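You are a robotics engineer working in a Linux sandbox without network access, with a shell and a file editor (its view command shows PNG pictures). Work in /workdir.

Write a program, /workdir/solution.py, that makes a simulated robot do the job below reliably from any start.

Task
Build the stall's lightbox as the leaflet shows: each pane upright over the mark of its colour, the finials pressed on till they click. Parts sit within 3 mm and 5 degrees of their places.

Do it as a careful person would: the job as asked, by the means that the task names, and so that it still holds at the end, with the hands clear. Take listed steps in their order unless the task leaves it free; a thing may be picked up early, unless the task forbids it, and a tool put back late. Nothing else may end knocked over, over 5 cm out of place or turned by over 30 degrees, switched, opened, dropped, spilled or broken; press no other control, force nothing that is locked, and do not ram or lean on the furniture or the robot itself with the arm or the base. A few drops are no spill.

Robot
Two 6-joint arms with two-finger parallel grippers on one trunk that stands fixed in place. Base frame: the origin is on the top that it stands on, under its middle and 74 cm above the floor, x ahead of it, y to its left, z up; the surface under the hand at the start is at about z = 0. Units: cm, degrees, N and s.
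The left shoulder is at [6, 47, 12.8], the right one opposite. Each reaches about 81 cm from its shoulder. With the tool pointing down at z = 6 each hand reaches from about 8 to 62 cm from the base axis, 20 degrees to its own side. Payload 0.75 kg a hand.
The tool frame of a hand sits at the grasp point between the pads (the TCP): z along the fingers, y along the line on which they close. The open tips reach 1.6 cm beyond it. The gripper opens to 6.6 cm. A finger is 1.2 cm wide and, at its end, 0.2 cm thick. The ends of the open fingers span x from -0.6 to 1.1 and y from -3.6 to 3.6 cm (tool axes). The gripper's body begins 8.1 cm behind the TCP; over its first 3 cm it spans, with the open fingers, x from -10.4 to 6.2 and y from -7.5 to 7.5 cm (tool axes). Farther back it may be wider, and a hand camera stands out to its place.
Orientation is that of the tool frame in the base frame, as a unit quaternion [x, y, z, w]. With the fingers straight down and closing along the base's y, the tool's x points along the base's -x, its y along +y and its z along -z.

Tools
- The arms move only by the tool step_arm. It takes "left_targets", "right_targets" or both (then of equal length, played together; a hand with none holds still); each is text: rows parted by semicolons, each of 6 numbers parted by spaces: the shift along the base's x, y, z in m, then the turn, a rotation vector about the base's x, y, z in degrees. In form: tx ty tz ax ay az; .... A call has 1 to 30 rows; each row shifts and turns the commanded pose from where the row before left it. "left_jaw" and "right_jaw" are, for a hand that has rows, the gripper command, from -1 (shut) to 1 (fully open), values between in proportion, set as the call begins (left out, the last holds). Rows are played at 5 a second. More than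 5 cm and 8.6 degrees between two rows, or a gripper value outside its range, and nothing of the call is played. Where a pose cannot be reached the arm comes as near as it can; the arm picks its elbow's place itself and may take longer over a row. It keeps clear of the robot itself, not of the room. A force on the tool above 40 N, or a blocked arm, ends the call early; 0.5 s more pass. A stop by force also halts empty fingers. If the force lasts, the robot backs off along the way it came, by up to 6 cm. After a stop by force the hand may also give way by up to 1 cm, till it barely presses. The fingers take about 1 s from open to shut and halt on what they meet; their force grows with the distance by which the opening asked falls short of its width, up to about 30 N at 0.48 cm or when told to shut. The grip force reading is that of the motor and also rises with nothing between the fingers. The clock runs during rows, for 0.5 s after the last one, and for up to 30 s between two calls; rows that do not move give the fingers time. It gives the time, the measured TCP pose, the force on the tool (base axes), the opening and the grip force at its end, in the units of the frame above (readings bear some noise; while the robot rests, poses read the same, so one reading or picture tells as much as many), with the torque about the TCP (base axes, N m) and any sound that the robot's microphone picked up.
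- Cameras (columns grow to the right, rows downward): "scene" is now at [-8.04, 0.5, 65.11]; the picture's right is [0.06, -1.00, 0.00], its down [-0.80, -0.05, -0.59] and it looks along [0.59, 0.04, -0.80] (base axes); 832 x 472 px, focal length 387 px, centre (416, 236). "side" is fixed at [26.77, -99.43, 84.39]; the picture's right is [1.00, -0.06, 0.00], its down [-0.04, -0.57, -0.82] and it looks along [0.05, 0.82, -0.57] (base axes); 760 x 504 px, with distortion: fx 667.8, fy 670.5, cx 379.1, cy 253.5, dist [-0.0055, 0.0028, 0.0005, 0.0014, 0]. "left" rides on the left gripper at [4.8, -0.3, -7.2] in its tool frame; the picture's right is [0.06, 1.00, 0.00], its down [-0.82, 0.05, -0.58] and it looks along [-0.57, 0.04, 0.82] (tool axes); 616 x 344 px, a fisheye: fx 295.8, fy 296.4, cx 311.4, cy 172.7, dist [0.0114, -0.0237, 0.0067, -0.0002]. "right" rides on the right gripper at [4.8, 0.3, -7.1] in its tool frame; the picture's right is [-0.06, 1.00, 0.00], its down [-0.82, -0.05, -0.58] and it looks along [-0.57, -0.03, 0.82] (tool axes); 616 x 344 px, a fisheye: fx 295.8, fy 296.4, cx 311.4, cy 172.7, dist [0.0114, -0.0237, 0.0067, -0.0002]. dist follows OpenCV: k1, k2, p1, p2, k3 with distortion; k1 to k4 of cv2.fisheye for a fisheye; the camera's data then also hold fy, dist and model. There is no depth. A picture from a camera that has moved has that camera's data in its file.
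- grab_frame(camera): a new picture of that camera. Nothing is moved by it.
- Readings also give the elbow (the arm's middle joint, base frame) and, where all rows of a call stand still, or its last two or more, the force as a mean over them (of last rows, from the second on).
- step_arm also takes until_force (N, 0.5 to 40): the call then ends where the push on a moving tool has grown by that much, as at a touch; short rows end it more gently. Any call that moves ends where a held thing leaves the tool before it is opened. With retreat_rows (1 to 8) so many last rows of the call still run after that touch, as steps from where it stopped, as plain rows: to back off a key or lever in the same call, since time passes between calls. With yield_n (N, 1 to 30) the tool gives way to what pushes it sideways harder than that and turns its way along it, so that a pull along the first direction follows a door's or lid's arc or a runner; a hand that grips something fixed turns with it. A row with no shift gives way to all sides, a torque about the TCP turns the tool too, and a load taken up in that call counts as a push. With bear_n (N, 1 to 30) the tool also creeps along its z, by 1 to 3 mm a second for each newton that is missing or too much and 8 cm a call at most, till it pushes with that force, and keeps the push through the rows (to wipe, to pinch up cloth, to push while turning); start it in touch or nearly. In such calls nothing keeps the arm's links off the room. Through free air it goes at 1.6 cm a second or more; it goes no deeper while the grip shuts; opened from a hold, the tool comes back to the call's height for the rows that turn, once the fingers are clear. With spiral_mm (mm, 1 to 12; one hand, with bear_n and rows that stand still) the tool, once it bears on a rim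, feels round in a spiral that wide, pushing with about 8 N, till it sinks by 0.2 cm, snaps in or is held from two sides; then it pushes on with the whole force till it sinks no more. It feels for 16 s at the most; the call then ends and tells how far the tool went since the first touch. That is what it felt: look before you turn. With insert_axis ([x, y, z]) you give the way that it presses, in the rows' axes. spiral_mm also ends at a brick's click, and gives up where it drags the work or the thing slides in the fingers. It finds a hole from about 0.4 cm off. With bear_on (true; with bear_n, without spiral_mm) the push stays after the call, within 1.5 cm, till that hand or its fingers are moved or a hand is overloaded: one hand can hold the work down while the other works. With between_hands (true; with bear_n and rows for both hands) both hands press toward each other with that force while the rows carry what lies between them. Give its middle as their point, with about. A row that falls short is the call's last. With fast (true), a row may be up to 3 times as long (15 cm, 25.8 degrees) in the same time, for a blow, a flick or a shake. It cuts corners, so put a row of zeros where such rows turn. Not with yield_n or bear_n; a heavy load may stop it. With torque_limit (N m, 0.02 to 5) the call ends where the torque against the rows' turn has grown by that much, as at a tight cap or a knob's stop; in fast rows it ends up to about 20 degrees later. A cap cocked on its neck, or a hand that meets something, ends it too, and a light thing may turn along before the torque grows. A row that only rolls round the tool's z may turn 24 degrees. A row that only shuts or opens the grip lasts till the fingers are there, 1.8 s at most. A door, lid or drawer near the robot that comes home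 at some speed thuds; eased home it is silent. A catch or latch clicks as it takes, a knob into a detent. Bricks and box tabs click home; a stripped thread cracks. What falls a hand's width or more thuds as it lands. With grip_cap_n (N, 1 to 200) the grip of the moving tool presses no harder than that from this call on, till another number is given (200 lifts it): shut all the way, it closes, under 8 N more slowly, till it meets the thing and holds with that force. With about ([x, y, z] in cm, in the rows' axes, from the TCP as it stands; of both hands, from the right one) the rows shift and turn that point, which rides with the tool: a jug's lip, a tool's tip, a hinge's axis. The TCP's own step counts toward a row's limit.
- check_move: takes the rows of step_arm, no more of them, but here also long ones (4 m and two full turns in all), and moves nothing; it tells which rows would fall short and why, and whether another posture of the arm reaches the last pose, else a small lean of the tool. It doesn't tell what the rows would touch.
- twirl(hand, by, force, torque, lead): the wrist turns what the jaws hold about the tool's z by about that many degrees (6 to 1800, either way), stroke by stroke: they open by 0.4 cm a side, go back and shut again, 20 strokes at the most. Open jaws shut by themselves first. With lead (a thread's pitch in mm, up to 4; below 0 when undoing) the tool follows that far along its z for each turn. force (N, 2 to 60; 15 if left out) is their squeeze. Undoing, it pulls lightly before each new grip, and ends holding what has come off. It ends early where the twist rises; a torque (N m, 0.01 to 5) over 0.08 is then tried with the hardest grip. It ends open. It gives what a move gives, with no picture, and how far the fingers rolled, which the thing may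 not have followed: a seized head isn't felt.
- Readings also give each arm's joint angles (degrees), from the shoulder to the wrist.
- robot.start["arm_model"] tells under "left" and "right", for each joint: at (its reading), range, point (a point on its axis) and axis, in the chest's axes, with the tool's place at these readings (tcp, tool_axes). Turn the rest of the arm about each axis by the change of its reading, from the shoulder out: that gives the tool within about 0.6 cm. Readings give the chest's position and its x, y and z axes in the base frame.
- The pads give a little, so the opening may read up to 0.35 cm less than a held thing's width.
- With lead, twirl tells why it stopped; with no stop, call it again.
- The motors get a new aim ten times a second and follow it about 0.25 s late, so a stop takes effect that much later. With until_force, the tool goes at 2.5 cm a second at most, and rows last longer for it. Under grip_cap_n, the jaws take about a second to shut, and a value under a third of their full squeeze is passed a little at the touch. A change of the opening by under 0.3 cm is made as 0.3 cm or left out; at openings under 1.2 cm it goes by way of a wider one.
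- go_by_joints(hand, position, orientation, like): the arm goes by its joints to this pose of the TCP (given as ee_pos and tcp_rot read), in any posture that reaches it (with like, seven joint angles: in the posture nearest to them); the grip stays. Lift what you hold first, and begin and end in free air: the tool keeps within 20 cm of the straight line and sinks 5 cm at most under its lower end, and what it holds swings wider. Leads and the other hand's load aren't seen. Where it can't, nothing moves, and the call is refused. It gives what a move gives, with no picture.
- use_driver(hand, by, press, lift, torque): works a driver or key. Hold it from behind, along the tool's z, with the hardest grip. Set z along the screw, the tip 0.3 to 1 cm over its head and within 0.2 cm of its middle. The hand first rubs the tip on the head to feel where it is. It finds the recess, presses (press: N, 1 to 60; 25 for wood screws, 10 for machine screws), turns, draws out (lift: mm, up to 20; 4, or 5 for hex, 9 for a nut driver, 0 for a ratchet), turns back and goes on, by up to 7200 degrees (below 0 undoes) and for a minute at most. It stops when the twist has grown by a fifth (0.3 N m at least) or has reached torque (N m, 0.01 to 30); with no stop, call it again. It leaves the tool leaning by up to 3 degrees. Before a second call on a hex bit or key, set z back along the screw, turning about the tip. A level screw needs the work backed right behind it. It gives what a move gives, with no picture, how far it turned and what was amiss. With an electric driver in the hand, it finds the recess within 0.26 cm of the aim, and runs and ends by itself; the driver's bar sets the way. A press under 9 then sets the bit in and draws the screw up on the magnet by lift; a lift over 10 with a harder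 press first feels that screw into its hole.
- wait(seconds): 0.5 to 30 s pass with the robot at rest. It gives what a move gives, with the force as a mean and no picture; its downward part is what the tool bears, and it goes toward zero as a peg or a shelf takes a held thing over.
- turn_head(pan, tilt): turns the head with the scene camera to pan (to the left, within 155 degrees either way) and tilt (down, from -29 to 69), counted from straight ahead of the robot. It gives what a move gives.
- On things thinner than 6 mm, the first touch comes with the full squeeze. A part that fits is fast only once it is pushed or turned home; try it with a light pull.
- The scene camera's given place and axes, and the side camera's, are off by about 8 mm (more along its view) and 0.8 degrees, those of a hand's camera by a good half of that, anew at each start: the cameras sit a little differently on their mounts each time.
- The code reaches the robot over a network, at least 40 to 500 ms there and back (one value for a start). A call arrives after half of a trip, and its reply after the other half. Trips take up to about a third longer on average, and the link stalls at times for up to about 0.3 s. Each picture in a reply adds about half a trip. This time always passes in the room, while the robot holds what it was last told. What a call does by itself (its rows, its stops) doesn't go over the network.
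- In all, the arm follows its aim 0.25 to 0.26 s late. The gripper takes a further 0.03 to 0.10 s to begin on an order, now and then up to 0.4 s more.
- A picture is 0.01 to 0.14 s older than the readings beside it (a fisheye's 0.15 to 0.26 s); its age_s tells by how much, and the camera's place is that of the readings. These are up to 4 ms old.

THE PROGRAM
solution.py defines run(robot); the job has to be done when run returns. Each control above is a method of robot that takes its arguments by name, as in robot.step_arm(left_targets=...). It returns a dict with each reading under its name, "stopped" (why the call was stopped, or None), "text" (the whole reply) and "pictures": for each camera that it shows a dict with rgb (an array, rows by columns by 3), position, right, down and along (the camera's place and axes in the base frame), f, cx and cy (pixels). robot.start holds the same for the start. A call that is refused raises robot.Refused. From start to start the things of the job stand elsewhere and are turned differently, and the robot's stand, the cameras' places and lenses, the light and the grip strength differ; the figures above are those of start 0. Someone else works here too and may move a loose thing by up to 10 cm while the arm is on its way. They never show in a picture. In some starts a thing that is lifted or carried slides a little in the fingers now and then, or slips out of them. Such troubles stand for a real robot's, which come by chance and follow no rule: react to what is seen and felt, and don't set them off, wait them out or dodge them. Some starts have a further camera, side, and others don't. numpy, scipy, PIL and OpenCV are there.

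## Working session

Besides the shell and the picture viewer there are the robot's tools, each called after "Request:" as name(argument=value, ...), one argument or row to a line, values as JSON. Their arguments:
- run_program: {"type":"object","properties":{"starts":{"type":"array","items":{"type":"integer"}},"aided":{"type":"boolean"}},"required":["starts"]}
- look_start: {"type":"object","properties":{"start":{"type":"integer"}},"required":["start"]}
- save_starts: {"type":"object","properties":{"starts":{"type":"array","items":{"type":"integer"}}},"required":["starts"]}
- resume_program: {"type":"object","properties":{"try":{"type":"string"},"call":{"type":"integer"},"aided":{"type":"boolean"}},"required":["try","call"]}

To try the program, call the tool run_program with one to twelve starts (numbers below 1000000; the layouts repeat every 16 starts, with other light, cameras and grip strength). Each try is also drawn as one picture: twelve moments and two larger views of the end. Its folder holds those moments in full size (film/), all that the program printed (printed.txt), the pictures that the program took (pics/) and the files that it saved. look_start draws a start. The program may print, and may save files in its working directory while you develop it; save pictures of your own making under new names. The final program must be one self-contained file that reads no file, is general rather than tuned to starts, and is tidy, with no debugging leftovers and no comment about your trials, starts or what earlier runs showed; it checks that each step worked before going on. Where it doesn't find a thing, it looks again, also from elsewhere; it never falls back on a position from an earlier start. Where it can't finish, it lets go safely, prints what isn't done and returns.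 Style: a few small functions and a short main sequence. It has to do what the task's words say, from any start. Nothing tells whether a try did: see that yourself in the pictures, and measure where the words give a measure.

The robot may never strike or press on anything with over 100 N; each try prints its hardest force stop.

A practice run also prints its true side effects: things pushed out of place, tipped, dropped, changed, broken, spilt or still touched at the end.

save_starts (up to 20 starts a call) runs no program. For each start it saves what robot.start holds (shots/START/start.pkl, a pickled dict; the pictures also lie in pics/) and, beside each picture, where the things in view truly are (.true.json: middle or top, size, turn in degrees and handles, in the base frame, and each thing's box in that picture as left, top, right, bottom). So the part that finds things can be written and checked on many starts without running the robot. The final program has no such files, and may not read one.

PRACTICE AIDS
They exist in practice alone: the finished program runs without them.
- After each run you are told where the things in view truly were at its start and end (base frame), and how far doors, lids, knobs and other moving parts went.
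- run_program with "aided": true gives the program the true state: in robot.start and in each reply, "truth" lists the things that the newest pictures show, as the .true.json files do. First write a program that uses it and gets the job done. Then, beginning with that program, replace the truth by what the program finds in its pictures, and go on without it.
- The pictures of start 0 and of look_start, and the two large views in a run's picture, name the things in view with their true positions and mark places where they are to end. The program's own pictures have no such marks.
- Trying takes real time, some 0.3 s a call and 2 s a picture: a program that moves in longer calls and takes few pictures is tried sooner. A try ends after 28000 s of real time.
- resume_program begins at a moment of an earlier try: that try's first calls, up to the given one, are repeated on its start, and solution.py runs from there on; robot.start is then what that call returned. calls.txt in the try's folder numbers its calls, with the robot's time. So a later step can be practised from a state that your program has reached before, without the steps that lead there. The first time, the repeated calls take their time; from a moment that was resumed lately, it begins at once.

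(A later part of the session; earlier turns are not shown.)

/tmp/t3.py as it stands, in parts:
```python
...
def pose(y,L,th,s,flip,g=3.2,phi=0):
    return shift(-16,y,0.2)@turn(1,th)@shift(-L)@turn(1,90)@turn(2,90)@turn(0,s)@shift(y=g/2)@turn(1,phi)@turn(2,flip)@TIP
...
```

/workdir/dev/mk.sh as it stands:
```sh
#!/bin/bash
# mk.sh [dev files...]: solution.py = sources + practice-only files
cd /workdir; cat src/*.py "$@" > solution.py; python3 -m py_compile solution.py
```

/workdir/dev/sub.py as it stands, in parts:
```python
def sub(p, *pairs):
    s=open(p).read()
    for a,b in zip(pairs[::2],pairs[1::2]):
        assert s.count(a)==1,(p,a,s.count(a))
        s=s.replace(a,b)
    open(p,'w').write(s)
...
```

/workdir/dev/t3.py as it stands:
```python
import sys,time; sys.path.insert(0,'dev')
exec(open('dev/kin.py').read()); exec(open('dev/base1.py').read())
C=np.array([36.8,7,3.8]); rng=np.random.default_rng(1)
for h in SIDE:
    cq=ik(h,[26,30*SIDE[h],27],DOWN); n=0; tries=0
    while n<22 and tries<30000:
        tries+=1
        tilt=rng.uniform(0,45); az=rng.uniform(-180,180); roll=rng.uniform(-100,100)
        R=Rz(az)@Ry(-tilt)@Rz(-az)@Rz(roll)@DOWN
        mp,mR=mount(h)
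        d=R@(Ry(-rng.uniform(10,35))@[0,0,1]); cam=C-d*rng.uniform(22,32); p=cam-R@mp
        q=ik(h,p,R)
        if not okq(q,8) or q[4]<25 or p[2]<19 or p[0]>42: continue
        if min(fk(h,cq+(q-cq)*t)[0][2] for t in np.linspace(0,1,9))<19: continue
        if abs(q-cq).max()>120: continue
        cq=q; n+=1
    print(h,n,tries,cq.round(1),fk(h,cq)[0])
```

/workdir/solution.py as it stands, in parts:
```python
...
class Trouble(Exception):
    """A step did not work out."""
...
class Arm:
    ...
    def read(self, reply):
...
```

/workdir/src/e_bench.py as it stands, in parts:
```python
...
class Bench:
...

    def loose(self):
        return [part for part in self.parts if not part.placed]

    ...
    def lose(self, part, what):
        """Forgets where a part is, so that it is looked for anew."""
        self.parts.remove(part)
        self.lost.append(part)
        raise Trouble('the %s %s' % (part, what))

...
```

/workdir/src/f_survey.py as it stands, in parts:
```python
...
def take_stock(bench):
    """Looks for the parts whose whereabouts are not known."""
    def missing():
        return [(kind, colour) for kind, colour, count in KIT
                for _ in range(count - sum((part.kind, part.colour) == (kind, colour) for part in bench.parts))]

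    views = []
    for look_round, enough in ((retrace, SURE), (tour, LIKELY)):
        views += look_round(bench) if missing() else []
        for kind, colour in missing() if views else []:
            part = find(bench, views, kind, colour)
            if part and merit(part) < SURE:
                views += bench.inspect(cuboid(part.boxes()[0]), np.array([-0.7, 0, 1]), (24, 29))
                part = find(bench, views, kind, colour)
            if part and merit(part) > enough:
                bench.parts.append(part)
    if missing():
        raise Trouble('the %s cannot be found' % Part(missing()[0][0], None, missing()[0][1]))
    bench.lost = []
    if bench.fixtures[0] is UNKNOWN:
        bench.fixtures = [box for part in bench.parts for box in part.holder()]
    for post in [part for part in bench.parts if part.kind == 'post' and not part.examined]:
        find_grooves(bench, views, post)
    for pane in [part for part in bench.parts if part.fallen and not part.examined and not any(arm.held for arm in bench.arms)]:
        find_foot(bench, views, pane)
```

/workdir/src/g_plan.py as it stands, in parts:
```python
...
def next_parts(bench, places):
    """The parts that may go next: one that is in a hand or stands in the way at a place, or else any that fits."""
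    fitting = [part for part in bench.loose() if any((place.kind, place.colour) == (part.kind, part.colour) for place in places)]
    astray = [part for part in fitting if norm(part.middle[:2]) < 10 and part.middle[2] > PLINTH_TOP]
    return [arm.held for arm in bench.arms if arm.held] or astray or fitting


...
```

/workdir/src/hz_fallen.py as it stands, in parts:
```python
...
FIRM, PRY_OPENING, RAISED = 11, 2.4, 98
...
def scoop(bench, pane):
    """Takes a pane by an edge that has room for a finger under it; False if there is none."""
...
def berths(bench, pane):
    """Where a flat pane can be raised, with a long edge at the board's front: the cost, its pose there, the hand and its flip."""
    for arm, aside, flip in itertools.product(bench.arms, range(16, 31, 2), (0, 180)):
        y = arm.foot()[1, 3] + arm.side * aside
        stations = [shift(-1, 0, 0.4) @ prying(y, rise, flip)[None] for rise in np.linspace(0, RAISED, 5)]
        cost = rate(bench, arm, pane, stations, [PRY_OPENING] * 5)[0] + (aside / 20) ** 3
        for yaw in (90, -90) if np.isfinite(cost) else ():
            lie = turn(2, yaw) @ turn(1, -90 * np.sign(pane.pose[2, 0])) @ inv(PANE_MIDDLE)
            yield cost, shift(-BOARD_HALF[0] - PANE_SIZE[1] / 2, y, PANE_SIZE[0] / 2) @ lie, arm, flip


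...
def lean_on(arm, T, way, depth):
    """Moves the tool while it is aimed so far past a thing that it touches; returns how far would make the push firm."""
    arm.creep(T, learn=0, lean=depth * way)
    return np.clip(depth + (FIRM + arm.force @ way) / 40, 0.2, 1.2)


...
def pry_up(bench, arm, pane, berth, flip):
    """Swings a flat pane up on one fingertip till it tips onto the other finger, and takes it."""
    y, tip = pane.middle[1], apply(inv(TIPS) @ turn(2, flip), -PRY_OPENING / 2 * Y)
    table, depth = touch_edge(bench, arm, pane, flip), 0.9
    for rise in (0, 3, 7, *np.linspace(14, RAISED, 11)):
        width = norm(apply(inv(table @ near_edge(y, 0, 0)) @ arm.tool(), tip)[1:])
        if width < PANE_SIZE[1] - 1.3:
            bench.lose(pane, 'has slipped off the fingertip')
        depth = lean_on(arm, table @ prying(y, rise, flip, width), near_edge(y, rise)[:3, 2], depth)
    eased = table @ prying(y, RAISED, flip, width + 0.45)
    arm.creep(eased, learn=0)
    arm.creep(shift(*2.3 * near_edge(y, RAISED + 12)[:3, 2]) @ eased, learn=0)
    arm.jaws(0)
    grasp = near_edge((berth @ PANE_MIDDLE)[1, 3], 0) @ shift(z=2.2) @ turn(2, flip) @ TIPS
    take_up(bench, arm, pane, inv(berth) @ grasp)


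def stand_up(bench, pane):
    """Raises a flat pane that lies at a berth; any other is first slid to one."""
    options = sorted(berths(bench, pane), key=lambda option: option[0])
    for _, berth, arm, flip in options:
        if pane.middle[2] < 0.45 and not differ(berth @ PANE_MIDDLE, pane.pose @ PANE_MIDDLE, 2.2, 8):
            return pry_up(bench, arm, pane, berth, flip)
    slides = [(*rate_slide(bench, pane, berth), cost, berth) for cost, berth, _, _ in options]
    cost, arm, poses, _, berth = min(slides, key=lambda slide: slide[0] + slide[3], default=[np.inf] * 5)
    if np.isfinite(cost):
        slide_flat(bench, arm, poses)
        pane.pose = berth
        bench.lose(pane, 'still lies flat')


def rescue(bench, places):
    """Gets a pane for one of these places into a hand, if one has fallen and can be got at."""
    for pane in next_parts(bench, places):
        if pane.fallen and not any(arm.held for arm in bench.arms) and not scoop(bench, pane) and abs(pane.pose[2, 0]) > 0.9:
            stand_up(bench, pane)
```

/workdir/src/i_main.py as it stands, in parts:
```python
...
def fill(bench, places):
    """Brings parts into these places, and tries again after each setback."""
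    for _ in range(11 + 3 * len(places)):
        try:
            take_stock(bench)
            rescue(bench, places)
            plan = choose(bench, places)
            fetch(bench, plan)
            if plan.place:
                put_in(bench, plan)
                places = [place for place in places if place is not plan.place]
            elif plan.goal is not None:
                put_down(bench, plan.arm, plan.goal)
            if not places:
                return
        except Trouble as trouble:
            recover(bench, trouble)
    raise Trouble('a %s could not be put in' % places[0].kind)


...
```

```bash
cd /workdir; cat src/h_handle.py
```

```text
# ---------------------------------------------------------------- taking and placing a part

def slips(arm, part):
    """Likely moves of a held part: it can slide between the pads, and swing about the line on which they close."""
    tool = arm.tool()
    swing = np.r_[np.cross(np.radians(tool[:3, 1]), part.pose[:3, 3] - tool[:3, 3]), tool[:3, 1]]
    return np.vstack([np.c_[(tool[:3, :3] * [0.6, 0.25, 0.6]).T, np.zeros((3, 3))], 7 * swing])


def made_out(part):
    """Whether enough of a part's outline was found. Over the roof, the lower half of a finial mirrors its red."""
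    return part.support > 12 and part.fit > (0.25 if part.kind == 'finial' and part.pose[2, 3] > EAVES else 0.4)


def glance(bench, arm, part, grasp):
    """A list with a picture of the part from aside, to go with the one taken along the fingers."""
    if arm.partner.held is part:
        view = bench.overview()
        adjust([view], [bench.building()], bench.loose())
        view.spread = FIXED
        return [view]
    closing, camera = (part.pose @ grasp)[:3, 1], (arm.tool() @ arm.mount())[:3, 3]
    side = np.sign(closing @ (arm.foot()[:3, 3] + camera - 2 * part.middle))
    try:
        return [bench.look_at(cuboid(part.boxes()[0]), Z + 0.7 * side * closing, (17, 21, 25), [arm])]
    except Trouble:
        return []


def sight(bench, arm, part, aside=()):
    """Fits a part to a new picture of the hand that is to take it, and to those from aside; False if it is not made out."""
    view, others, before = bench.look(arm), bench.others(part), part.pose
    view.spread, views = FIXED, [*aside, view]
    if aside and part.kind == 'finial':
        part.pose = pin_down(views, part.kind, None, part.pose, others).pose
    ways = swings(part, [0.4, 0.4, 0.3, 1, 1, 2]) if part.fallen else np.diag([0.5, 0.5, 0.05, 0, 0, 3])
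    search(views, part, others, slips(arm.partner, part) if arm.partner.held is part else ways)
    part.spread = np.r_[0.3, 0.3, 0.3 if part.fallen else 0.1, 1, 1, 3]
    adjust(views, [part], others, (8, 4, 2))
    found, _, _, sought = trace(view, part, others, 2)
    if made_out(part) and len(found) >= 0.2 * sought:
        return True
    part.pose = before
    return False


def gripping(arm):
    """Whether the opening is that of the held part; a finial may also be held by its ends."""
    width = WIDTH[arm.held.kind] + 0.9 * arm.grip[1, 2] ** 2
    return max(width - 0.7, width / 4) < arm.gap < width + 0.5


def check_grip(bench, arm):
    if not gripping(arm):
        part, arm.held = arm.held, None
        if arm.partner.held is part:
            raise Trouble('the other hand missed the %s' % part)
        bench.lose(part, 'is not in the fingers')


def differ(A, B, distance, degrees):
    v = gap_between(A, B)
    return norm(v[:3]) > distance or norm(v[3:]) > degrees


def reach_in(arm, at, opening):
    """Moves the fingers round a part, in steps that are short enough to stop gently at what is in the way."""
    arm.at_work = True
    arm.creep(at @ shift(z=-3), opening=opening)
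    for depth in (1.7, 0.6):
        arm.creep(at @ shift(z=-depth))
        if (inv(at) @ arm.tool())[2, 3] < -depth - 0.6:
            raise Trouble('something is in the way of the fingers')
    arm.settle(at, within=0.12)


def close_on(bench, arm, part, grasp, opening):
    """Closes the fingers on a part that is loose, or held out by the other hand. The grasp is noted as a snag."""
    expected, giver = part.pose @ grasp, arm.partner
    aside = glance(bench, arm, part, grasp)
    bench.travel(arm, arm.posture(expected @ BACK), opening=OPEN)
    if not sight(bench, arm, part, aside):
        if giver.held is part:
            raise Trouble('the %s cannot be made out in the fingers' % part)
        bench.lose(part, 'is not where it was')
    if giver.held is part:
        giver.grip = inv(giver.tool()) @ part.pose
    at = part.pose @ grasp
    if differ(expected, at, 2, 20):
        raise Trouble('the %s is not quite where it seemed to be' % part)
    bench.snags.append(at)
    reach_in(arm, at, opening)
    arm.jaws(0)


def seize(bench, arm, part, grasp):
    close_on(bench, arm, part, grasp, OPENING[part.kind])
    # The fingers centre the part and square it to their pads.
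    slip = unnudge(inv(arm.tool()) @ part.pose @ grasp) * [1, 0, 1, 0, 1, 0]
    arm.held, arm.grip, part.tries = part, nudge(slip) @ inv(grasp), 0
    check_grip(bench, arm)
    bench.snags.pop()


def lift(bench, arm):
    """Raises the held part till it is clear of what it stood on or in."""
    start = arm.tool()
    for height in np.arange(1, 15) * 1.2:
        balls = arm.held.balls(arm.held.pose)
        if (box_distance(balls[:, :3], bench.obstacles(arm.held)).min(1) - balls[:, 3]).min() > 0.6:
            return
        arm.creep(shift(z=height) @ start, learn=0.3)


def pick(bench, arm, part, grasp):
    at = part.pose @ grasp
    bench.make_way(arm, arm.posture(np.array([at @ BACK, at, LIFT @ at])))
    seize(bench, arm, part, grasp)
    part.origin = part.pose
    arm.creep(LIFT @ arm.tool())
    lift(bench, arm)
    check_grip(bench, arm)


def carry(bench, arm, pose, *later):
    """Brings the held part to a pose, with the other arm clear of that and of the later ones."""
    postures = arm.posture(np.array([pose, *later]) @ inv(arm.grip))
    bench.make_way(arm, postures)
    bench.travel(arm, postures[0])
    check_grip(bench, arm)


def fetch(bench, plan):
    """Gets the part into the hand that is to place it."""
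    first, grasp = (plan.arm.partner, plan.giver[0]) if plan.giver else (plan.arm, plan.grasp)
    if not first.held:
        pick(bench, first, plan.part, grasp)
    if plan.giver:
        carry(bench, first, plan.giver[1])
        seize(bench, plan.arm, plan.part, plan.grasp)
        let_go(first)
        check_grip(bench, plan.arm)


class Watch:
    """The free arm's camera, looking at a joint from two sides while the other arm works on it."""

    def __init__(self, bench, plan):
        self.bench, self.part, self.arm, self.free = bench, plan.part, plan.arm, plan.arm.partner
        self.anchor, self.slipped, self.seen = None, False, []
        arm, free, entry = self.arm, self.free, plan.place.entry
        half, top = BLOCKS[self.part.kind][0][1], max(T[2, 3] + size[2] for T, size in BLOCKS[self.part.kind]) - 0.5
        foot = np.array([[x, y, 0.2] for x in (-half[0], half[0]) for y in (-half[1], half[1])])
        joint = apply(shift(z=entry) @ plan.goal, np.vstack([foot, foot + 1.5 * Z]))
        around = np.vstack([apply(shift(z=entry) @ plan.goal, foot * 0.7 + top * Z), joint[:4] * [1.3, 1.3, 0] + 4 * Z])
        target, at = joint.mean(0), shift(z=plan.early) @ plan.goal @ inv(arm.grip)
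        sweep = np.vstack([bench.body(arm), bench.body(arm, arm.posture(np.array([at, at @ BACK])))])
        best = 35 if target[2] < 10 else 14
        q = bench.viewpoints(free, target, (15, 19, 24, 30), best + np.array([-12, 0, 12, 26]), 12)
        q = q[bench.room(free, q, bench.obstacles(), OPEN, balls=sweep) > 1]
        if not len(q):
            raise Trouble('the place of the %s cannot be seen' % self.part)
        rays, boxes = (free.tool(q) @ free.mount())[:, :3, 3] - target, bench.obstacles(self.part)
        cost = (norm(rays, axis=1) / 15 + 2 / slack(q) + np.abs(np.degrees(np.arcsin(unit(rays)[:, 2])) - best) / 35
                - 3 * bench.visible(free, q, joint, boxes) - bench.visible(free, q, around, boxes))
        level = unit(rays[:, :2])
        self.postures, self.pairs = q, cost + cost[:, None] + 3 * (level @ level.T) ** 4 + cdist(q, q, 'chebyshev') / 150
        self.move_on(self.pairs.min(1) + np.abs(q - free.aim).max(1) / 300)

    def move_on(self, costs):
        """Takes the camera to the cheapest station that it can get to."""
        for k in np.argsort(costs)[:12]:
            way = self.bench.route(self.free, self.postures[k])
            if way is not None:
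                self.station = k
                return self.free.follow(way, opening=OPEN)
            self.pairs[:, k] += 1
        raise Trouble('the place of the %s cannot be seen' % self.part)

    def views(self):
        bench, arm = self.bench, self.arm
        first, then = bench.look(self.free), arm.tool()
        self.move_on(self.pairs[self.station])
        views = [first, bench.look(self.free)]
        if arm.held:
            first.carried = {arm.held: arm.tool() @ inv(then)}
        views += [] if self.part.kind == 'pane' else [bench.look(arm)]
        for view in views:
            bench.align(view)
        return views

    def measure(self):
        """Fits the part and the cameras to new pictures; False if the part is not made out."""
        self.seen = self.views()
        bench, part, views = self.bench, self.part, self.seen
        ways = slips(self.arm, part) if self.arm.held else swings(part, [0.2, 0.2, 0.6, 2, 2, 1])
        others, start = bench.others(part), part.pose
        score, near = search(views, part, others, ways / 4), part.pose
        # Close over its pin, which is of brass too, a finial would seem to have slipped.
        over_pin = part.kind == 'finial' and self.arm.held and part.pose[2, 3] < EAVES + PIN + 0.9
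        part.pose = start
        self.slipped = not over_pin and search(views, part, others, ways) > score + 0.025
        if not self.slipped:
            part.pose = near
        rise, spin = 0.3 if self.slipped or self.anchor is None else 0.12, 0.5 if part.kind == 'post' else 2
        part.spread = np.r_[0.3, 0.3, rise, 2, 2, spin]
        adjust(views, [bench.building(), part], bench.loose(), (6, 4, 2))
        return made_out(part)

    def measure_load(self):
        """Measures the grip. Unless the part has slipped, this starts from the first result, so that errors do not add up."""
        arm = self.arm
        check_grip(self.bench, arm)
        arm.grip = arm.grip if self.anchor is None else self.anchor
        if not (self.measure() or self.measure()):
            raise Trouble('the %s cannot be made out in the fingers' % self.part)
        arm.grip = inv(arm.tool()) @ arm.held.pose
        if self.slipped or self.anchor is None:
            self.anchor = arm.grip


def splay(bench, plan, views):
    """How far the two posts of a pane stand wider apart at their tops than they should."""
    posts = sorted((part for part in bench.parts if part.kind == 'post'), key=lambda post: norm(post.middle - plan.part.middle))[:2]
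    leaning, rest = [copy.copy(post) for post in posts], bench.building(*posts)
    for post in leaning:
        post.spread = np.r_[0.05, 0.05, 0.02, 1, 1, 1]
        search(views, post, [rest, *leaning, *bench.loose()], np.diag([0, 0, 0, 2, 2, 0])[3:5], (0.4, 0.25, 0.15))
    adjust(views, [rest] + leaning, bench.loose(), (6, 4, 2))
    a, b = (apply(post.pose, (TENON + POST_BODY) * Z) @ plan.goal[:3, 1] for post in leaning)
    return abs(a - b) - 2 * PITCH


def enter(plan, watch):
    """Touches down lightly, a little elsewhere each time, till the part sinks into its joint."""
    arm, finial, misses = plan.arm, plan.part.kind == 'finial', 0
    mouth, hover = shift(z=plan.place.entry) @ plan.goal, HOVER[plan.part.kind]
    # The height at which the part is measured: for a finial, well clear of its pin, which is of brass too.
    gauge = 1.4 if finial else 0.5
    for _ in range(16):
        watch.measure_load()
        off = gap_between(mouth, arm.held.pose)
        near = norm(off[:2]) < 0.5 and norm(off[3:5]) < (5 if finial else 3.5)
        if near and off[2] < -0.35:
            return
        if differ(plan.grasp, inv(arm.grip), 1, 15):
            raise Trouble('the %s has shifted in the fingers' % plan.part)
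        if off[2] < (0.2 if near else hover - 0.8):
            arm.creep(shift(z=(0.4 if near else hover - 0.5) - off[2]) @ arm.tool(), learn=0)
        if not near or off[2] > gauge + 0.6:
            arm.settle(shift(z=max(hover - 0.6, gauge)) @ mouth @ inv(arm.grip), arm.grip, 0.15)
            arm.creep(shift(z=gauge) @ mouth @ inv(arm.grip))
            continue
        aside = 0.05 * np.sqrt(max(misses - 1, 0)) * np.array([np.cos(2.4 * misses), np.sin(2.4 * misses)])
        over = shift(*aside, 0.25) @ mouth @ inv(arm.grip)
        arm.settle(over, arm.grip)
        arm.creep(shift(z=-0.95) @ over, learn=0)
        if arm.tool()[2, 3] > over[2, 3] - 0.5:
            arm.creep(shift(z=gauge + 0.2) @ arm.tool(), learn=0)
        elif finial:
            return
        misses += 1
    raise Trouble('the %s does not go in' % plan.part)


def slide(plan, start, end):
    """Moves a part that is in its joint from one height over its goal to another, in short steps; returns where it got to."""
    for height in np.linspace(start, end, int(abs(end - start) / 1.1) + 2)[1:]:
        plan.arm.creep(shift(z=height) @ plan.goal @ inv(plan.arm.grip), learn=0.5 * (height > 0))
        reached = plan.part.pose[2, 3] - plan.goal[2, 3]
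        if reached > height + 1.2:
            break
    return reached


def insert(bench, plan, watch):
    """Gets the part into its joint and down it; a pane that spreads its posts has missed a groove."""
    kind, entry = plan.part.kind, plan.place.entry
    for _ in range(4):
        enter(plan, watch)
        height = slide(plan, entry - 0.7, 5) if kind == 'pane' else entry - 0.7
        if kind != 'pane' or splay(bench, plan, watch.views()) < 0.58:
            height = slide(plan, height, plan.early or (0.1 if kind == 'finial' else -0.3))
            if height < plan.early + (0.9 if kind == 'pane' else 0.55):
                return
        slide(plan, height, entry + HOVER[kind])
    raise Trouble('the %s does not go down' % plan.part)


def bear_down(arm):
    """Pushes down harder and harder, keeping the tool over its spot; True if something clicks."""
    bias, spot, clicks = arm.bias, arm.tool(), arm.clicks
    with contextlib.suppress(Trouble):
        for _ in range(24):
            sunk = spot[2, 3] - arm.tool()[2, 3]
            if arm.clicks != clicks or arm.force[2] > 33 or sunk > 1.3:
                break
            arm.creep(shift(z=-sunk - 0.55) @ spot, learn=0.8)
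    arm.bias = bias
    return arm.clicks > clicks


def press(bench, part):
    """Sets the nearly shut fingertips astride the point of a finial on its pin, and presses."""
    grasp, cost = ASTRIDE
    pose, at = part.pose, part.pose @ grasp
    costs = [cost + rate(bench, arm, part, [at, shift(z=-0.5) @ at, at @ BACK], (STRADDLE, STRADDLE, OPEN))
             + bench.random.uniform(0, 0.5, len(at)) for arm in bench.arms]
    k, g = np.unravel_index(np.argmin(costs), np.shape(costs))
    arm = bench.arms[k]
    bench.make_way(arm, arm.posture(np.array([at[g], at[g] @ BACK])))
    bench.travel(arm, arm.posture(at[g] @ BACK), opening=OPEN)
    sight(bench, arm, part)
    at, part.pose = shift(*apply(part.pose, 2.3 * Z) - apply(pose, 2.3 * Z)) @ at[g], pose
    arm.at_work = True
    arm.creep(shift(z=1.8) @ at, opening=STRADDLE)
    arm.settle(shift(z=0.6) @ at)
    arm.creep(at, learn=0)
    bear_down(arm)
    let_go(arm)


def let_go(arm):
    """Eases off, opens the fingers a little and draws the hand back."""
    arm.held, arm.at_work, opening = None, False, min(OPEN, arm.gap + LET_GO)
    for _ in range(3):
        with contextlib.suppress(Trouble):
            arm.creep(arm.tool(), learn=0)
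            arm.jaws(opening)
            break
    with contextlib.suppress(Trouble):
        arm.creep(arm.tool() @ BACK, learn=0)


def put_down(bench, arm, goal):
    part = arm.held
    carry(bench, arm, LIFT @ goal, goal)
    arm.creep(shift(z=0.7) @ goal @ inv(arm.grip))
    arm.creep(shift(z=-0.2) @ goal @ inv(arm.grip), learn=0)
    let_go(arm)
    part.pose = goal


def sits(plan):
    """Whether the part, as last seen, is in its place. A pane's grooves keep it there along its width."""
    off = unnudge(inv(plan.goal) @ plan.part.pose) * [1, plan.part.kind != 'pane', 1, 1, 1, 1]
    distance, degrees = (0.75, 12) if plan.part.kind == 'finial' else (0.5, 4.5)
    return norm(off[:2]) < distance and off[2] < (0.65 if plan.part.kind == 'roof' else 0.45) and norm(off[3:5]) < degrees


def arrival(bench, plan):
    """The pose over its joint to which the part is carried: with room for a slip, where the arm's reach allows."""
    poses = np.array([shift(z=plan.place.entry + HOVER[plan.part.kind] + more) @ plan.goal for more in (1.5, 0.7, 0)])
    at = poses @ inv(plan.arm.grip)
    costs = rate(bench, plan.arm, plan.part, [at, at[[2, 2, 2]]], [plan.arm.gap])
    return poses[np.argmax(np.isfinite(costs) | [False, False, True])]


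def fasten(plan, watch):
    """Presses a finial home as it is held. Without a click, it must at least be seen to be on its pin."""
    if not bear_down(plan.arm):
        plan.arm.creep(plan.arm.tool(), learn=0)
        watch.measure_load()
        if not sits(plan):
            raise Trouble('the finial is not on its pin')


def release(bench, plan, watch):
    """Lets a part go in its joint, and looks whether it sits there."""
    part = plan.part
    let_go(plan.arm)
    part.pose = plan.goal
    if not (watch.measure() or watch.measure()):
        bench.lose(part, 'is not in its place')
    if not sits(plan):
        raise Trouble('the %s does not sit right' % part)
    if part.kind == 'post' and grooved(watch.seen, part, bench.others(part))[:2].min() < 0:
        part.examined = False
        raise Trouble('the grooves of the post face the wrong way')


def put_in(bench, plan):
    """Brings the held part into its place, and makes sure that it sits there."""
    part, clicks = plan.part, bench.clicks()
    part.tries += 1
    carry(bench, plan.arm, arrival(bench, plan), plan.goal)
    watch = Watch(bench, plan)
    insert(bench, plan, watch)
    if part.kind == 'finial':
        fasten(plan, watch)
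    release(bench, plan, watch)
    part.pose, part.placed, part.clicked = plan.goal, True, bench.clicks() > clicks
```

```bash
cd /workdir; cat /tmp/t6.py; python3 - <<'E'
exec(open('/workdir/dev/sub.py').read())
sub('src/hz_fallen.py', "range(16, 31, 2), (0, 180)", "range(16, 27, 2), (0, 180)",
"(FIRM + arm.force @ way) / 40, 0.2, 1.2)", "(FIRM + arm.force @ way) / 40, 0.2, 1.1)",
"bench.lose(pane, 'has slipped off the fingertip')", "raise Trouble('it has slipped off the fingertip')",
"bench.lose(pane, 'still lies flat')", "raise Trouble('it still lies flat')",
"""    for pane in next_parts(bench, places):
        if pane.fallen and not any(arm.held for arm in bench.arms) and not scoop(bench, pane) and abs(pane.pose[2, 0]) > 0.9:
            stand_up(bench, pane)
""", """    for pane in next_parts(bench, places):
        try:
            if pane.fallen and bench.hands_free() and not scoop(bench, pane) and abs(pane.pose[2, 0]) > 0.9:
                stand_up(bench, pane)
        except Trouble as trouble:
            if pane in bench.parts and bench.hands_free():
                bench.lose(pane, 'is not taken up, as %s' % trouble)
            raise
""")
sub('src/e_bench.py', """    def loose(self):""", """    def hands_free(self):
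        return not any(arm.held for arm in self.arms)

    def loose(self):""")
sub('src/f_survey.py', "not part.examined and not any(arm.held for arm in bench.arms)]", "not part.examined and bench.hands_free()]")
sub('src/i_main.py', "range(11 + 3 * len(places))", "range(11 + 4 * len(places))")
E
dev/mk.sh; grep -n "any(arm.held" solution.py; cat src/g_plan.py | head -150
```

```text
__name__='x'
exec(open('/tmp/t3.py').read())
for st in (0,2,4,5):
  b=built(st); pane=[p for p in b.parts if p.kind=='pane' and p.colour=='pink'][0]
  for k in (0.3,0.35,0.4):
    for arm in b.arms:
      s=''
      for aside in range(10,31,2):
        y=arm.foot()[1,3]+arm.side*aside; best=None
        for flip in (0,180):
            at=np.array([shift(-1,0,.4)@near_edge(y,r)@turn(0,65-k*r)@shift(y=1)@turn(2,flip)@TIPS for r in np.linspace(0,100,5)])
            q=arm.posture(at); sl=slack(q); room=b.room(arm,np.nan_to_num(q),b.obstacles(pane)[2:],2.0,margin=0.6)
            sc=min(sl.min()-2.5,room.min())
            if best is None or sc>best[0]: best=(sc,'%d:%s'%(aside,'ok' if sc>0 else 'S%d/%.0f'%(sl.argmin(),sl.min()) if sl.min()<2.5 else 'R%d/%.1f'%(room.argmin(),room.min())))
        s+=' '+best[1]
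      print(st,k,arm.name,s)
779:        return not any(arm.held for arm in self.arms)
1524:        if not any(arm.held for arm in bench.arms):


# ---------------------------------------------------------------- choosing a hand and a grasp

def grasps(points, azimuths, tilts, depth, cost, skews=(0,)):
    """Tool poses in a part's frame that pinch it at these points, and what it costs to place it so.

    A skewed grasp serves only to move a part that lies in a tight spot.
    """
    rows = list(itertools.product(points, skews, azimuths, tilts))
    return (np.array([shift(*p) @ turn(0, s) @ turn(2, a) @ turn(1, t) @ DOWN @ shift(-PAD, 0, -depth) for p, s, a, t in rows]),
            np.array([np.inf if s else cost(p, abs(t)) for p, s, _, t in rows]))


def up_to(limit):
    return range(-limit, limit + 1, 10)


ROUND = range(0, 360, 20)
GRASPS = {
    'candle': grasps([(0, 0, 3)], ROUND, up_to(70), 0.3, lambda p, t: t / 40),
    'post': grasps([(0, 0, z) for z in (5, 7, 9, 11, 13)], range(0, 360, 90), up_to(90), 0.3, lambda p, t: p[2] / 8 + t / 80),
    'pane': grasps([(0, y, z) for y in (-3.2, -1.6, 0, 1.6, 3.2) for z in (8.5, 10, 11.3)], (90, 270), up_to(80), 0.2,
                   lambda p, t: abs(p[1]) / 5 + t / 60 + ((p[2] - 8.5) / 2.5) ** 2),
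    'roof': grasps([(0, 0, 4.3)], ROUND, up_to(40), 0.6, lambda p, t: t / 20),
    'finial': grasps([(0, 0, 1.2)], (0, 180), up_to(140), 1.1, lambda p, t: abs(t - 50) / 40 + max(t - 70, 0) ** 2 / 250,
                     (0, -25, 25, 90)),
}
ASTRIDE, STRADDLE = grasps([(0, 0, 2.3)], ROUND, up_to(30), 1.65, lambda p, t: t / 15), 0.8
# For each kind: the opening to reach for it, the turns that leave it the same,
# and how far over its joint it arrives.
OPENING = {'candle': 6.2, 'post': 3.4, 'pane': 2.2, 'roof': 4.6, 'finial': 3.2}
SYMMETRY = {'candle': ROUND, 'post': (0,), 'pane': (0, 180), 'roof': range(0, 360, 90), 'finial': ROUND}
HOVER = {'candle': 1.5, 'post': 1.5, 'pane': PIN + 1, 'roof': 1.5, 'finial': 1.5}
BACK, LIFT, LET_GO = shift(z=-6), shift(z=3.5), 1.4
DETOUR = 1.5

# A place for a part: `entry` is how far over it the part first meets what takes it.
Place = collections.namedtuple('Place', 'kind colour pose entry')
# `early` is how far over the goal a pane is let go, to slide down its grooves. Without a place, the
# part is only set down at the goal, or held. With `giver`, a grasp and a pose, the other hand brings it first.
Plan = collections.namedtuple('Plan', 'cost arm part grasp place goal early giver', defaults=(0, None))
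NO_PLAN = Plan(np.inf, *[None] * 5)


def rate(bench, arm, part, stations, gaps):
    """The cost of each row of tool poses that one arm is to pass through; infinite where it cannot."""
    q = arm.posture(np.stack(stations, 1))
    spare = slack(q).min(1)
    cost = np.where((spare > 2.5) & (np.abs(np.diff(q, axis=1)).max((1, 2)) < 45), 4 / spare, np.inf)
    boxes, tightest = bench.obstacles(part), np.full(len(q), 9.0)
    for k, gap in enumerate(gaps):
        good = np.flatnonzero(np.isfinite(cost))
        if len(good):
            floor, room = (bench.room(arm, q[good, k], some, gap, margin=0.6) for some in (FLOOR, boxes[len(FLOOR):]))
            cost[good[(room <= 0) | (floor < -0.1)]] = np.inf
            tightest[good] = np.minimum(tightest[good], np.abs(room))
    return cost + 1 / (tightest + 0.4)


def rate_picks(bench, arm, part, poses, grasp, opening=None):
    """The cost of each grasp with which the arm may take the part at each of these poses: (poses, grasps).

    A grasp costs more for being like one that has failed.
    """
    clear = (box_distance(apply(grasp, HAND_BALLS[:, :3]), BLOCKS[part.kind]).min(2) - HAND_BALLS[:, 3]).min(1) > 0.5
    at = (np.array(poses)[:, None] @ grasp).reshape(-1, 4, 4)
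    cost = rate(bench, arm, part, [at, at @ BACK, LIFT @ at], (opening or OPENING[part.kind], OPEN, WIDTH[part.kind]))
    for snag in bench.snags:
        alike = (at[:, :3, 1] @ snag[:3, 1]) ** 8 * np.maximum(at[:, :3, 2] @ snag[:3, 2], 0) ** 4
        cost += DETOUR * alike * (norm(at[:, :3, 3] - snag[:3, 3], axis=1) < 3)
    return np.where(clear, cost.reshape(len(poses), -1), np.inf)


def holds(bench, arm, part):
    """The grasps with which the arm has the part or may take it, and what each costs."""
    if arm.held:
        return inv(arm.grip)[None], np.zeros(1)
    grasp, cost = GRASPS[part.kind]
    return grasp, rate_picks(bench, arm, part, [part.pose], grasp)[0] + np.isinf(cost) + (np.inf if arm.partner.held else 0)


def placings(bench, arm, part, places, grasp, cost):
    """For each grasp, the best plan to bring the part, held so, into one of the places."""
    width, options, costs = WIDTH[part.kind], [], []
    for place in places:
        for spin, early in itertools.product(SYMMETRY[part.kind], (0, 1, 2, 3) if part.kind == 'pane' else (0,)):
            at = place.pose @ turn(2, spin) @ grasp
            heights = (place.entry + HOVER[part.kind], early, (place.entry + early) / 2)
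            costs.append(cost + early / 2 + rate(bench, arm, part, [shift(z=z) @ at for z in heights] + [shift(z=early) @ at @ BACK],
                                                 (width, width + LET_GO, width, width + LET_GO)))
            options.append((place, place.pose @ turn(2, spin), early))
    return [Plan(c.min(), arm, part, G, *options[c.argmin()]) for G, c in zip(grasp, np.transpose(costs))]


def cheapest(plans, count):
    return sorted(plans, key=lambda plan: plan.cost)[:count]


def pair_costs(part, grasp, endings):
    """The cost of each plan if its hand is to take the part from one that has each grasp: (grasps, plans)."""
    balls = hand_balls(OPENING[part.kind])
    takers = apply(np.array([plan.grasp for plan in endings]), balls[:, :3])[:, None]
    apart = np.array([(norm(giver[:, None] - takers, axis=3) - balls[:, 3] - balls[:, 3:]).min((1, 2))
                      for giver in apply(grasp, balls[:, :3])])
    return np.where(apart > 1, 1 / np.maximum(apart, 1), np.inf) + [plan.cost + DETOUR for plan in endings]


def handover(bench, part, grasp, pick_costs, endings):
    """The best plan in which one hand takes the part and passes it to the hand of these plans."""
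    taker, middle, best = endings[0].arm, BLOCKS[part.kind][0][0], NO_PLAN
    leans = range(-120, 121, 40) if part.fallen else (-40, 0, 40)
    meetings = np.array([shift(x, y, z) @ turn(2, yaw) @ turn(0, lean) @ inv(middle) for x in (-16, -8) for y in (-12, 0, 12)
                         for z in (20, 28) for yaw in range(0, 360, 30) for lean in leans])
    meetings = meetings[box_distance(apply(meetings, part.balls(np.eye(4))[:, :3]), bench.obstacles(part)).min((1, 2)) > 4]
    picks = np.argsort(pick_costs)[:150]
    grasp, endings = grasp[picks], cheapest(endings, 4500 // len(picks))
    costs = pick_costs[picks, None] + pair_costs(part, grasp, endings)
    for k, e in zip(*np.unravel_index(np.argsort(costs, axis=None)[:min(25, np.isfinite(costs).sum())], costs.shape)):
        hands = ((taker.partner, meetings @ grasp[k]), (taker, meetings @ endings[e].grasp))
        total = costs[k, e] + sum(rate(bench, arm, part, [at, at @ BACK], (OPEN, OPEN)) - 0.3 for arm, at in hands)
        for m in np.argsort(total)[:5]:
            q = [arm.posture(np.array([at[m], at[m] @ BACK])) for arm, at in hands]
            if total[m] < best.cost and bench.apart(taker.partner, *q, OPENING[part.kind]) > 0.8:
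                best = endings[e]._replace(cost=total[m], part=part, giver=(grasp[k], meetings[m]))
    return best


def lendings(part, endings):
    """Plans in which the other hand only holds the part, so that it can be taken back for one of these plans."""
    grasp = GRASPS[part.kind][0]
    costs = pair_costs(part, grasp, cheapest(endings, 30)).min(1)
    return [Plan(cost, endings[0].arm.partner, part, G, None, None) for G, cost in zip(grasp, costs)]


def free_spots(bench, part, attitude):
    """Poses on the board in which the part, in this attitude, is well clear of everything."""
    spots = np.array([shift(x, y, BOARD_TOP) @ turn(2, yaw) @ attitude
                      for x in (-13, -6, 1) for y in range(-24, 25, 6) for yaw in range(0, 360, 30)])
    balls = part.balls(np.eye(4))
    room = box_distance(apply(spots, balls[:, :3]), bench.obstacles(part)[len(FLOOR):]).min(2) - balls[:, 3]
    return spots[room.min(1) > 2.5]


def set_down(bench, part, starts, endings):
    """The best plan to set the part down on a free spot from which it can be placed."""
    attitude = np.eye(4) if part.origin[2, 2] > 0.7 and part.kind not in HOLDERS else lying(part.kind)
    spots, best = free_spots(bench, part, attitude), NO_PLAN

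    def costs_there(arm, grasp, cost):
```

```bash
cd /workdir; timeout 100 python3 /tmp/t6.py 2>&1 | tail -20; timeout 200 python3 dev/dry.py 0 5 2>&1 | tail -8
```

```text
0 0.4 left  10:R4/-1.9 12:R0/-1.1 14:R4/-1.2 16:R4/-1.7 18:R4/-0.7 20:ok 22:ok 24:ok 26:ok 28:ok 30:ok
0 0.4 right  10:R4/-1.2 12:R4/-1.7 14:R4/-0.7 16:ok 18:ok 20:ok 22:ok 24:ok 26:ok 28:ok 30:ok
2 0.3 left  10:R4/-2.8 12:R4/-2.2 14:R0/-0.5 16:ok 18:ok 20:ok 22:ok 24:ok 26:ok 28:ok 30:ok
2 0.3 right  10:R4/-2.3 12:R4/-1.5 14:R4/-1.5 16:R4/-2.8 18:R4/-2.2 20:R4/-1.9 22:R4/-1.9 24:R4/-1.9 26:R4/-1.9 28:R4/-1.9 30:R4/-1.9
2 0.35 left  10:R4/-2.6 12:R4/-2.1 14:R0/-0.5 16:ok 18:ok 20:ok 22:ok 24:ok 26:ok 28:ok 30:ok
2 0.35 right  10:R4/-2.3 12:R4/-1.5 14:R4/-0.8 16:R4/-2.6 18:R4/-2.1 20:R4/-0.7 22:R4/-0.7 24:R4/-0.7 26:R4/-0.7 28:R4/-0.7 30:R4/-0.7
2 0.4 left  10:R4/-1.7 12:R4/-1.4 14:R0/-0.5 16:ok 18:ok 20:ok 22:ok 24:ok 26:ok 28:ok 30:ok
2 0.4 right  10:R4/-2.7 12:R0/-1.1 14:R0/-0.5 16:R4/-1.7 18:R4/-1.4 20:ok 22:ok 24:ok 26:ok 28:ok 30:ok
4 0.3 left  10:R4/-1.6 12:R4/-1.5 14:R4/-2.7 16:R4/-2.3 18:R4/-2.5 20:R4/-2.3 22:R4/-1.6 24:R4/-1.8 26:R4/-3.2 28:R4/-1.2 30:ok
4 0.3 right  10:R4/-1.9 12:R4/-1.9 14:R4/-1.8 16:R4/-1.9 18:R4/-1.9 20:R4/-1.9 22:R4/-1.9 24:R4/-1.9 26:R4/-1.9 28:R4/-1.4 30:ok
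4 0.35 left  10:R4/-1.6 12:R0/-1.1 14:R4/-2.6 16:R4/-2.3 18:R4/-2.2 20:R4/-2.3 22:R4/-0.8 24:R4/-1.7 26:R4/-2.8 28:R4/-1.2 30:ok
4 0.35 right  10:R0/-1.1 12:R0/-1.1 14:R4/-0.7 16:R4/-0.7 18:R4/-0.7 20:R4/-0.7 22:R4/-0.7 24:R4/-0.7 26:R4/-0.7 28:R4/-0.5 30:ok
4 0.4 left  10:R0/-1.1 12:R0/-1.1 14:R4/-1.6 16:R4/-2.3 18:R4/-1.7 20:R4/-1.9 22:R4/-0.2 24:R4/-1.2 26:R4/-1.7 28:R4/-0.7 30:ok
4 0.4 right  10:R0/-1.1 12:R0/-1.1 14:R0/-0.5 16:ok 18:ok 20:ok 22:ok 24:ok 26:ok 28:ok 30:ok
5 0.3 left  10:R4/-3.3 12:R4/-2.4 14:R4/-2.3 16:R4/-1.5 18:R4/-1.5 20:R4/-2.8 22:R4/-2.2 24:R4/-0.4 26:ok 28:ok 30:ok
5 0.3 right  10:R4/-1.9 12:R4/-1.9 14:R4/-1.9 16:R4/-1.9 18:R4/-1.9 20:R4/-1.9 22:R4/-1.9 24:R4/-1.9 26:R4/-1.9 28:R4/-1.9 30:R4/-1.9
5 0.35 left  10:R4/-2.8 12:R4/-2.3 14:R4/-2.3 16:R4/-1.5 18:R4/-0.8 20:R4/-2.6 22:R4/-2.1 24:R4/-0.2 26:ok 28:ok 30:ok
5 0.35 right  10:R0/-1.1 12:R0/-1.1 14:R4/-0.7 16:R4/-0.7 18:R4/-0.7 20:R4/-0.7 22:R4/-0.7 24:R4/-0.7 26:R4/-0.7 28:R4/-0.7 30:R4/-0.7
5 0.4 left  10:R4/-1.7 12:R4/-2.3 14:R4/-2.7 16:R4/-1.0 18:R4/-0.4 20:R4/-1.7 22:R4/-1.4 24:ok 26:ok 28:ok 30:ok
5 0.4 right  10:R0/-1.1 12:R0/-1.1 14:R0/-0.5 16:ok 18:ok 20:ok 22:ok 24:ok 26:ok 28:ok 30:ok
0 y2 can R 1.6/10 | pos L 3.2/50 | pos L 2.5/10 | pos L 2.4/30 | pos L 2.0/0 | gre R 3.0/30 | ora R 3.4/30 | pin>L 4.6/10 | yel R 4.5/40e2 | roo L 1.9/20 | fin R 2.1/50 | fin R 2.7/40 | fin_L 3.9/20 | fin L 1.7/50 | fin_R 5.2/20 | fin R 1.8/50 cpu 55s robot 1203s
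5 y7 can L 1.3/0 | pos L 3.0/20 | pos L 2.2/10 | pos L 2.7/10 | pos L 2.3/0 | gre R 4.2/40e2 | pin>L 4.1/10 | yel L 4.7/40e2 | ora R 5.4/50e3 | roo L 1.4/10 | fin R 1.9/50 | fin L 2.4/50 | fin R 2.3/70 | fin R 2.9/70 cpu 40s robot 1039s
```

```bash
cd /workdir; sed -i 's/        if not any(arm.held for arm in bench.arms):/        if bench.hands_free():/' src/g_plan.py; dev/mk.sh; grep -n "hands_free" solution.py; python3 -m pyflakes solution.py 2>&1 | head; cp solution.py sol_043.py; cp -r src src_043; wc solution.py
```

```text
778:    def hands_free(self):
1325:    for pane in [part for part in bench.parts if part.fallen and not part.examined and bench.hands_free()]:
1524:        if bench.hands_free():
2088:            if pane.fallen and bench.hands_free() and not scoop(bench, pane) and abs(pane.pose[2, 0]) > 0.9:
2091:            if pane in bench.parts and bench.hands_free():
python3.13: No module named pyflakes
  2205  14251 108994 solution.py
```

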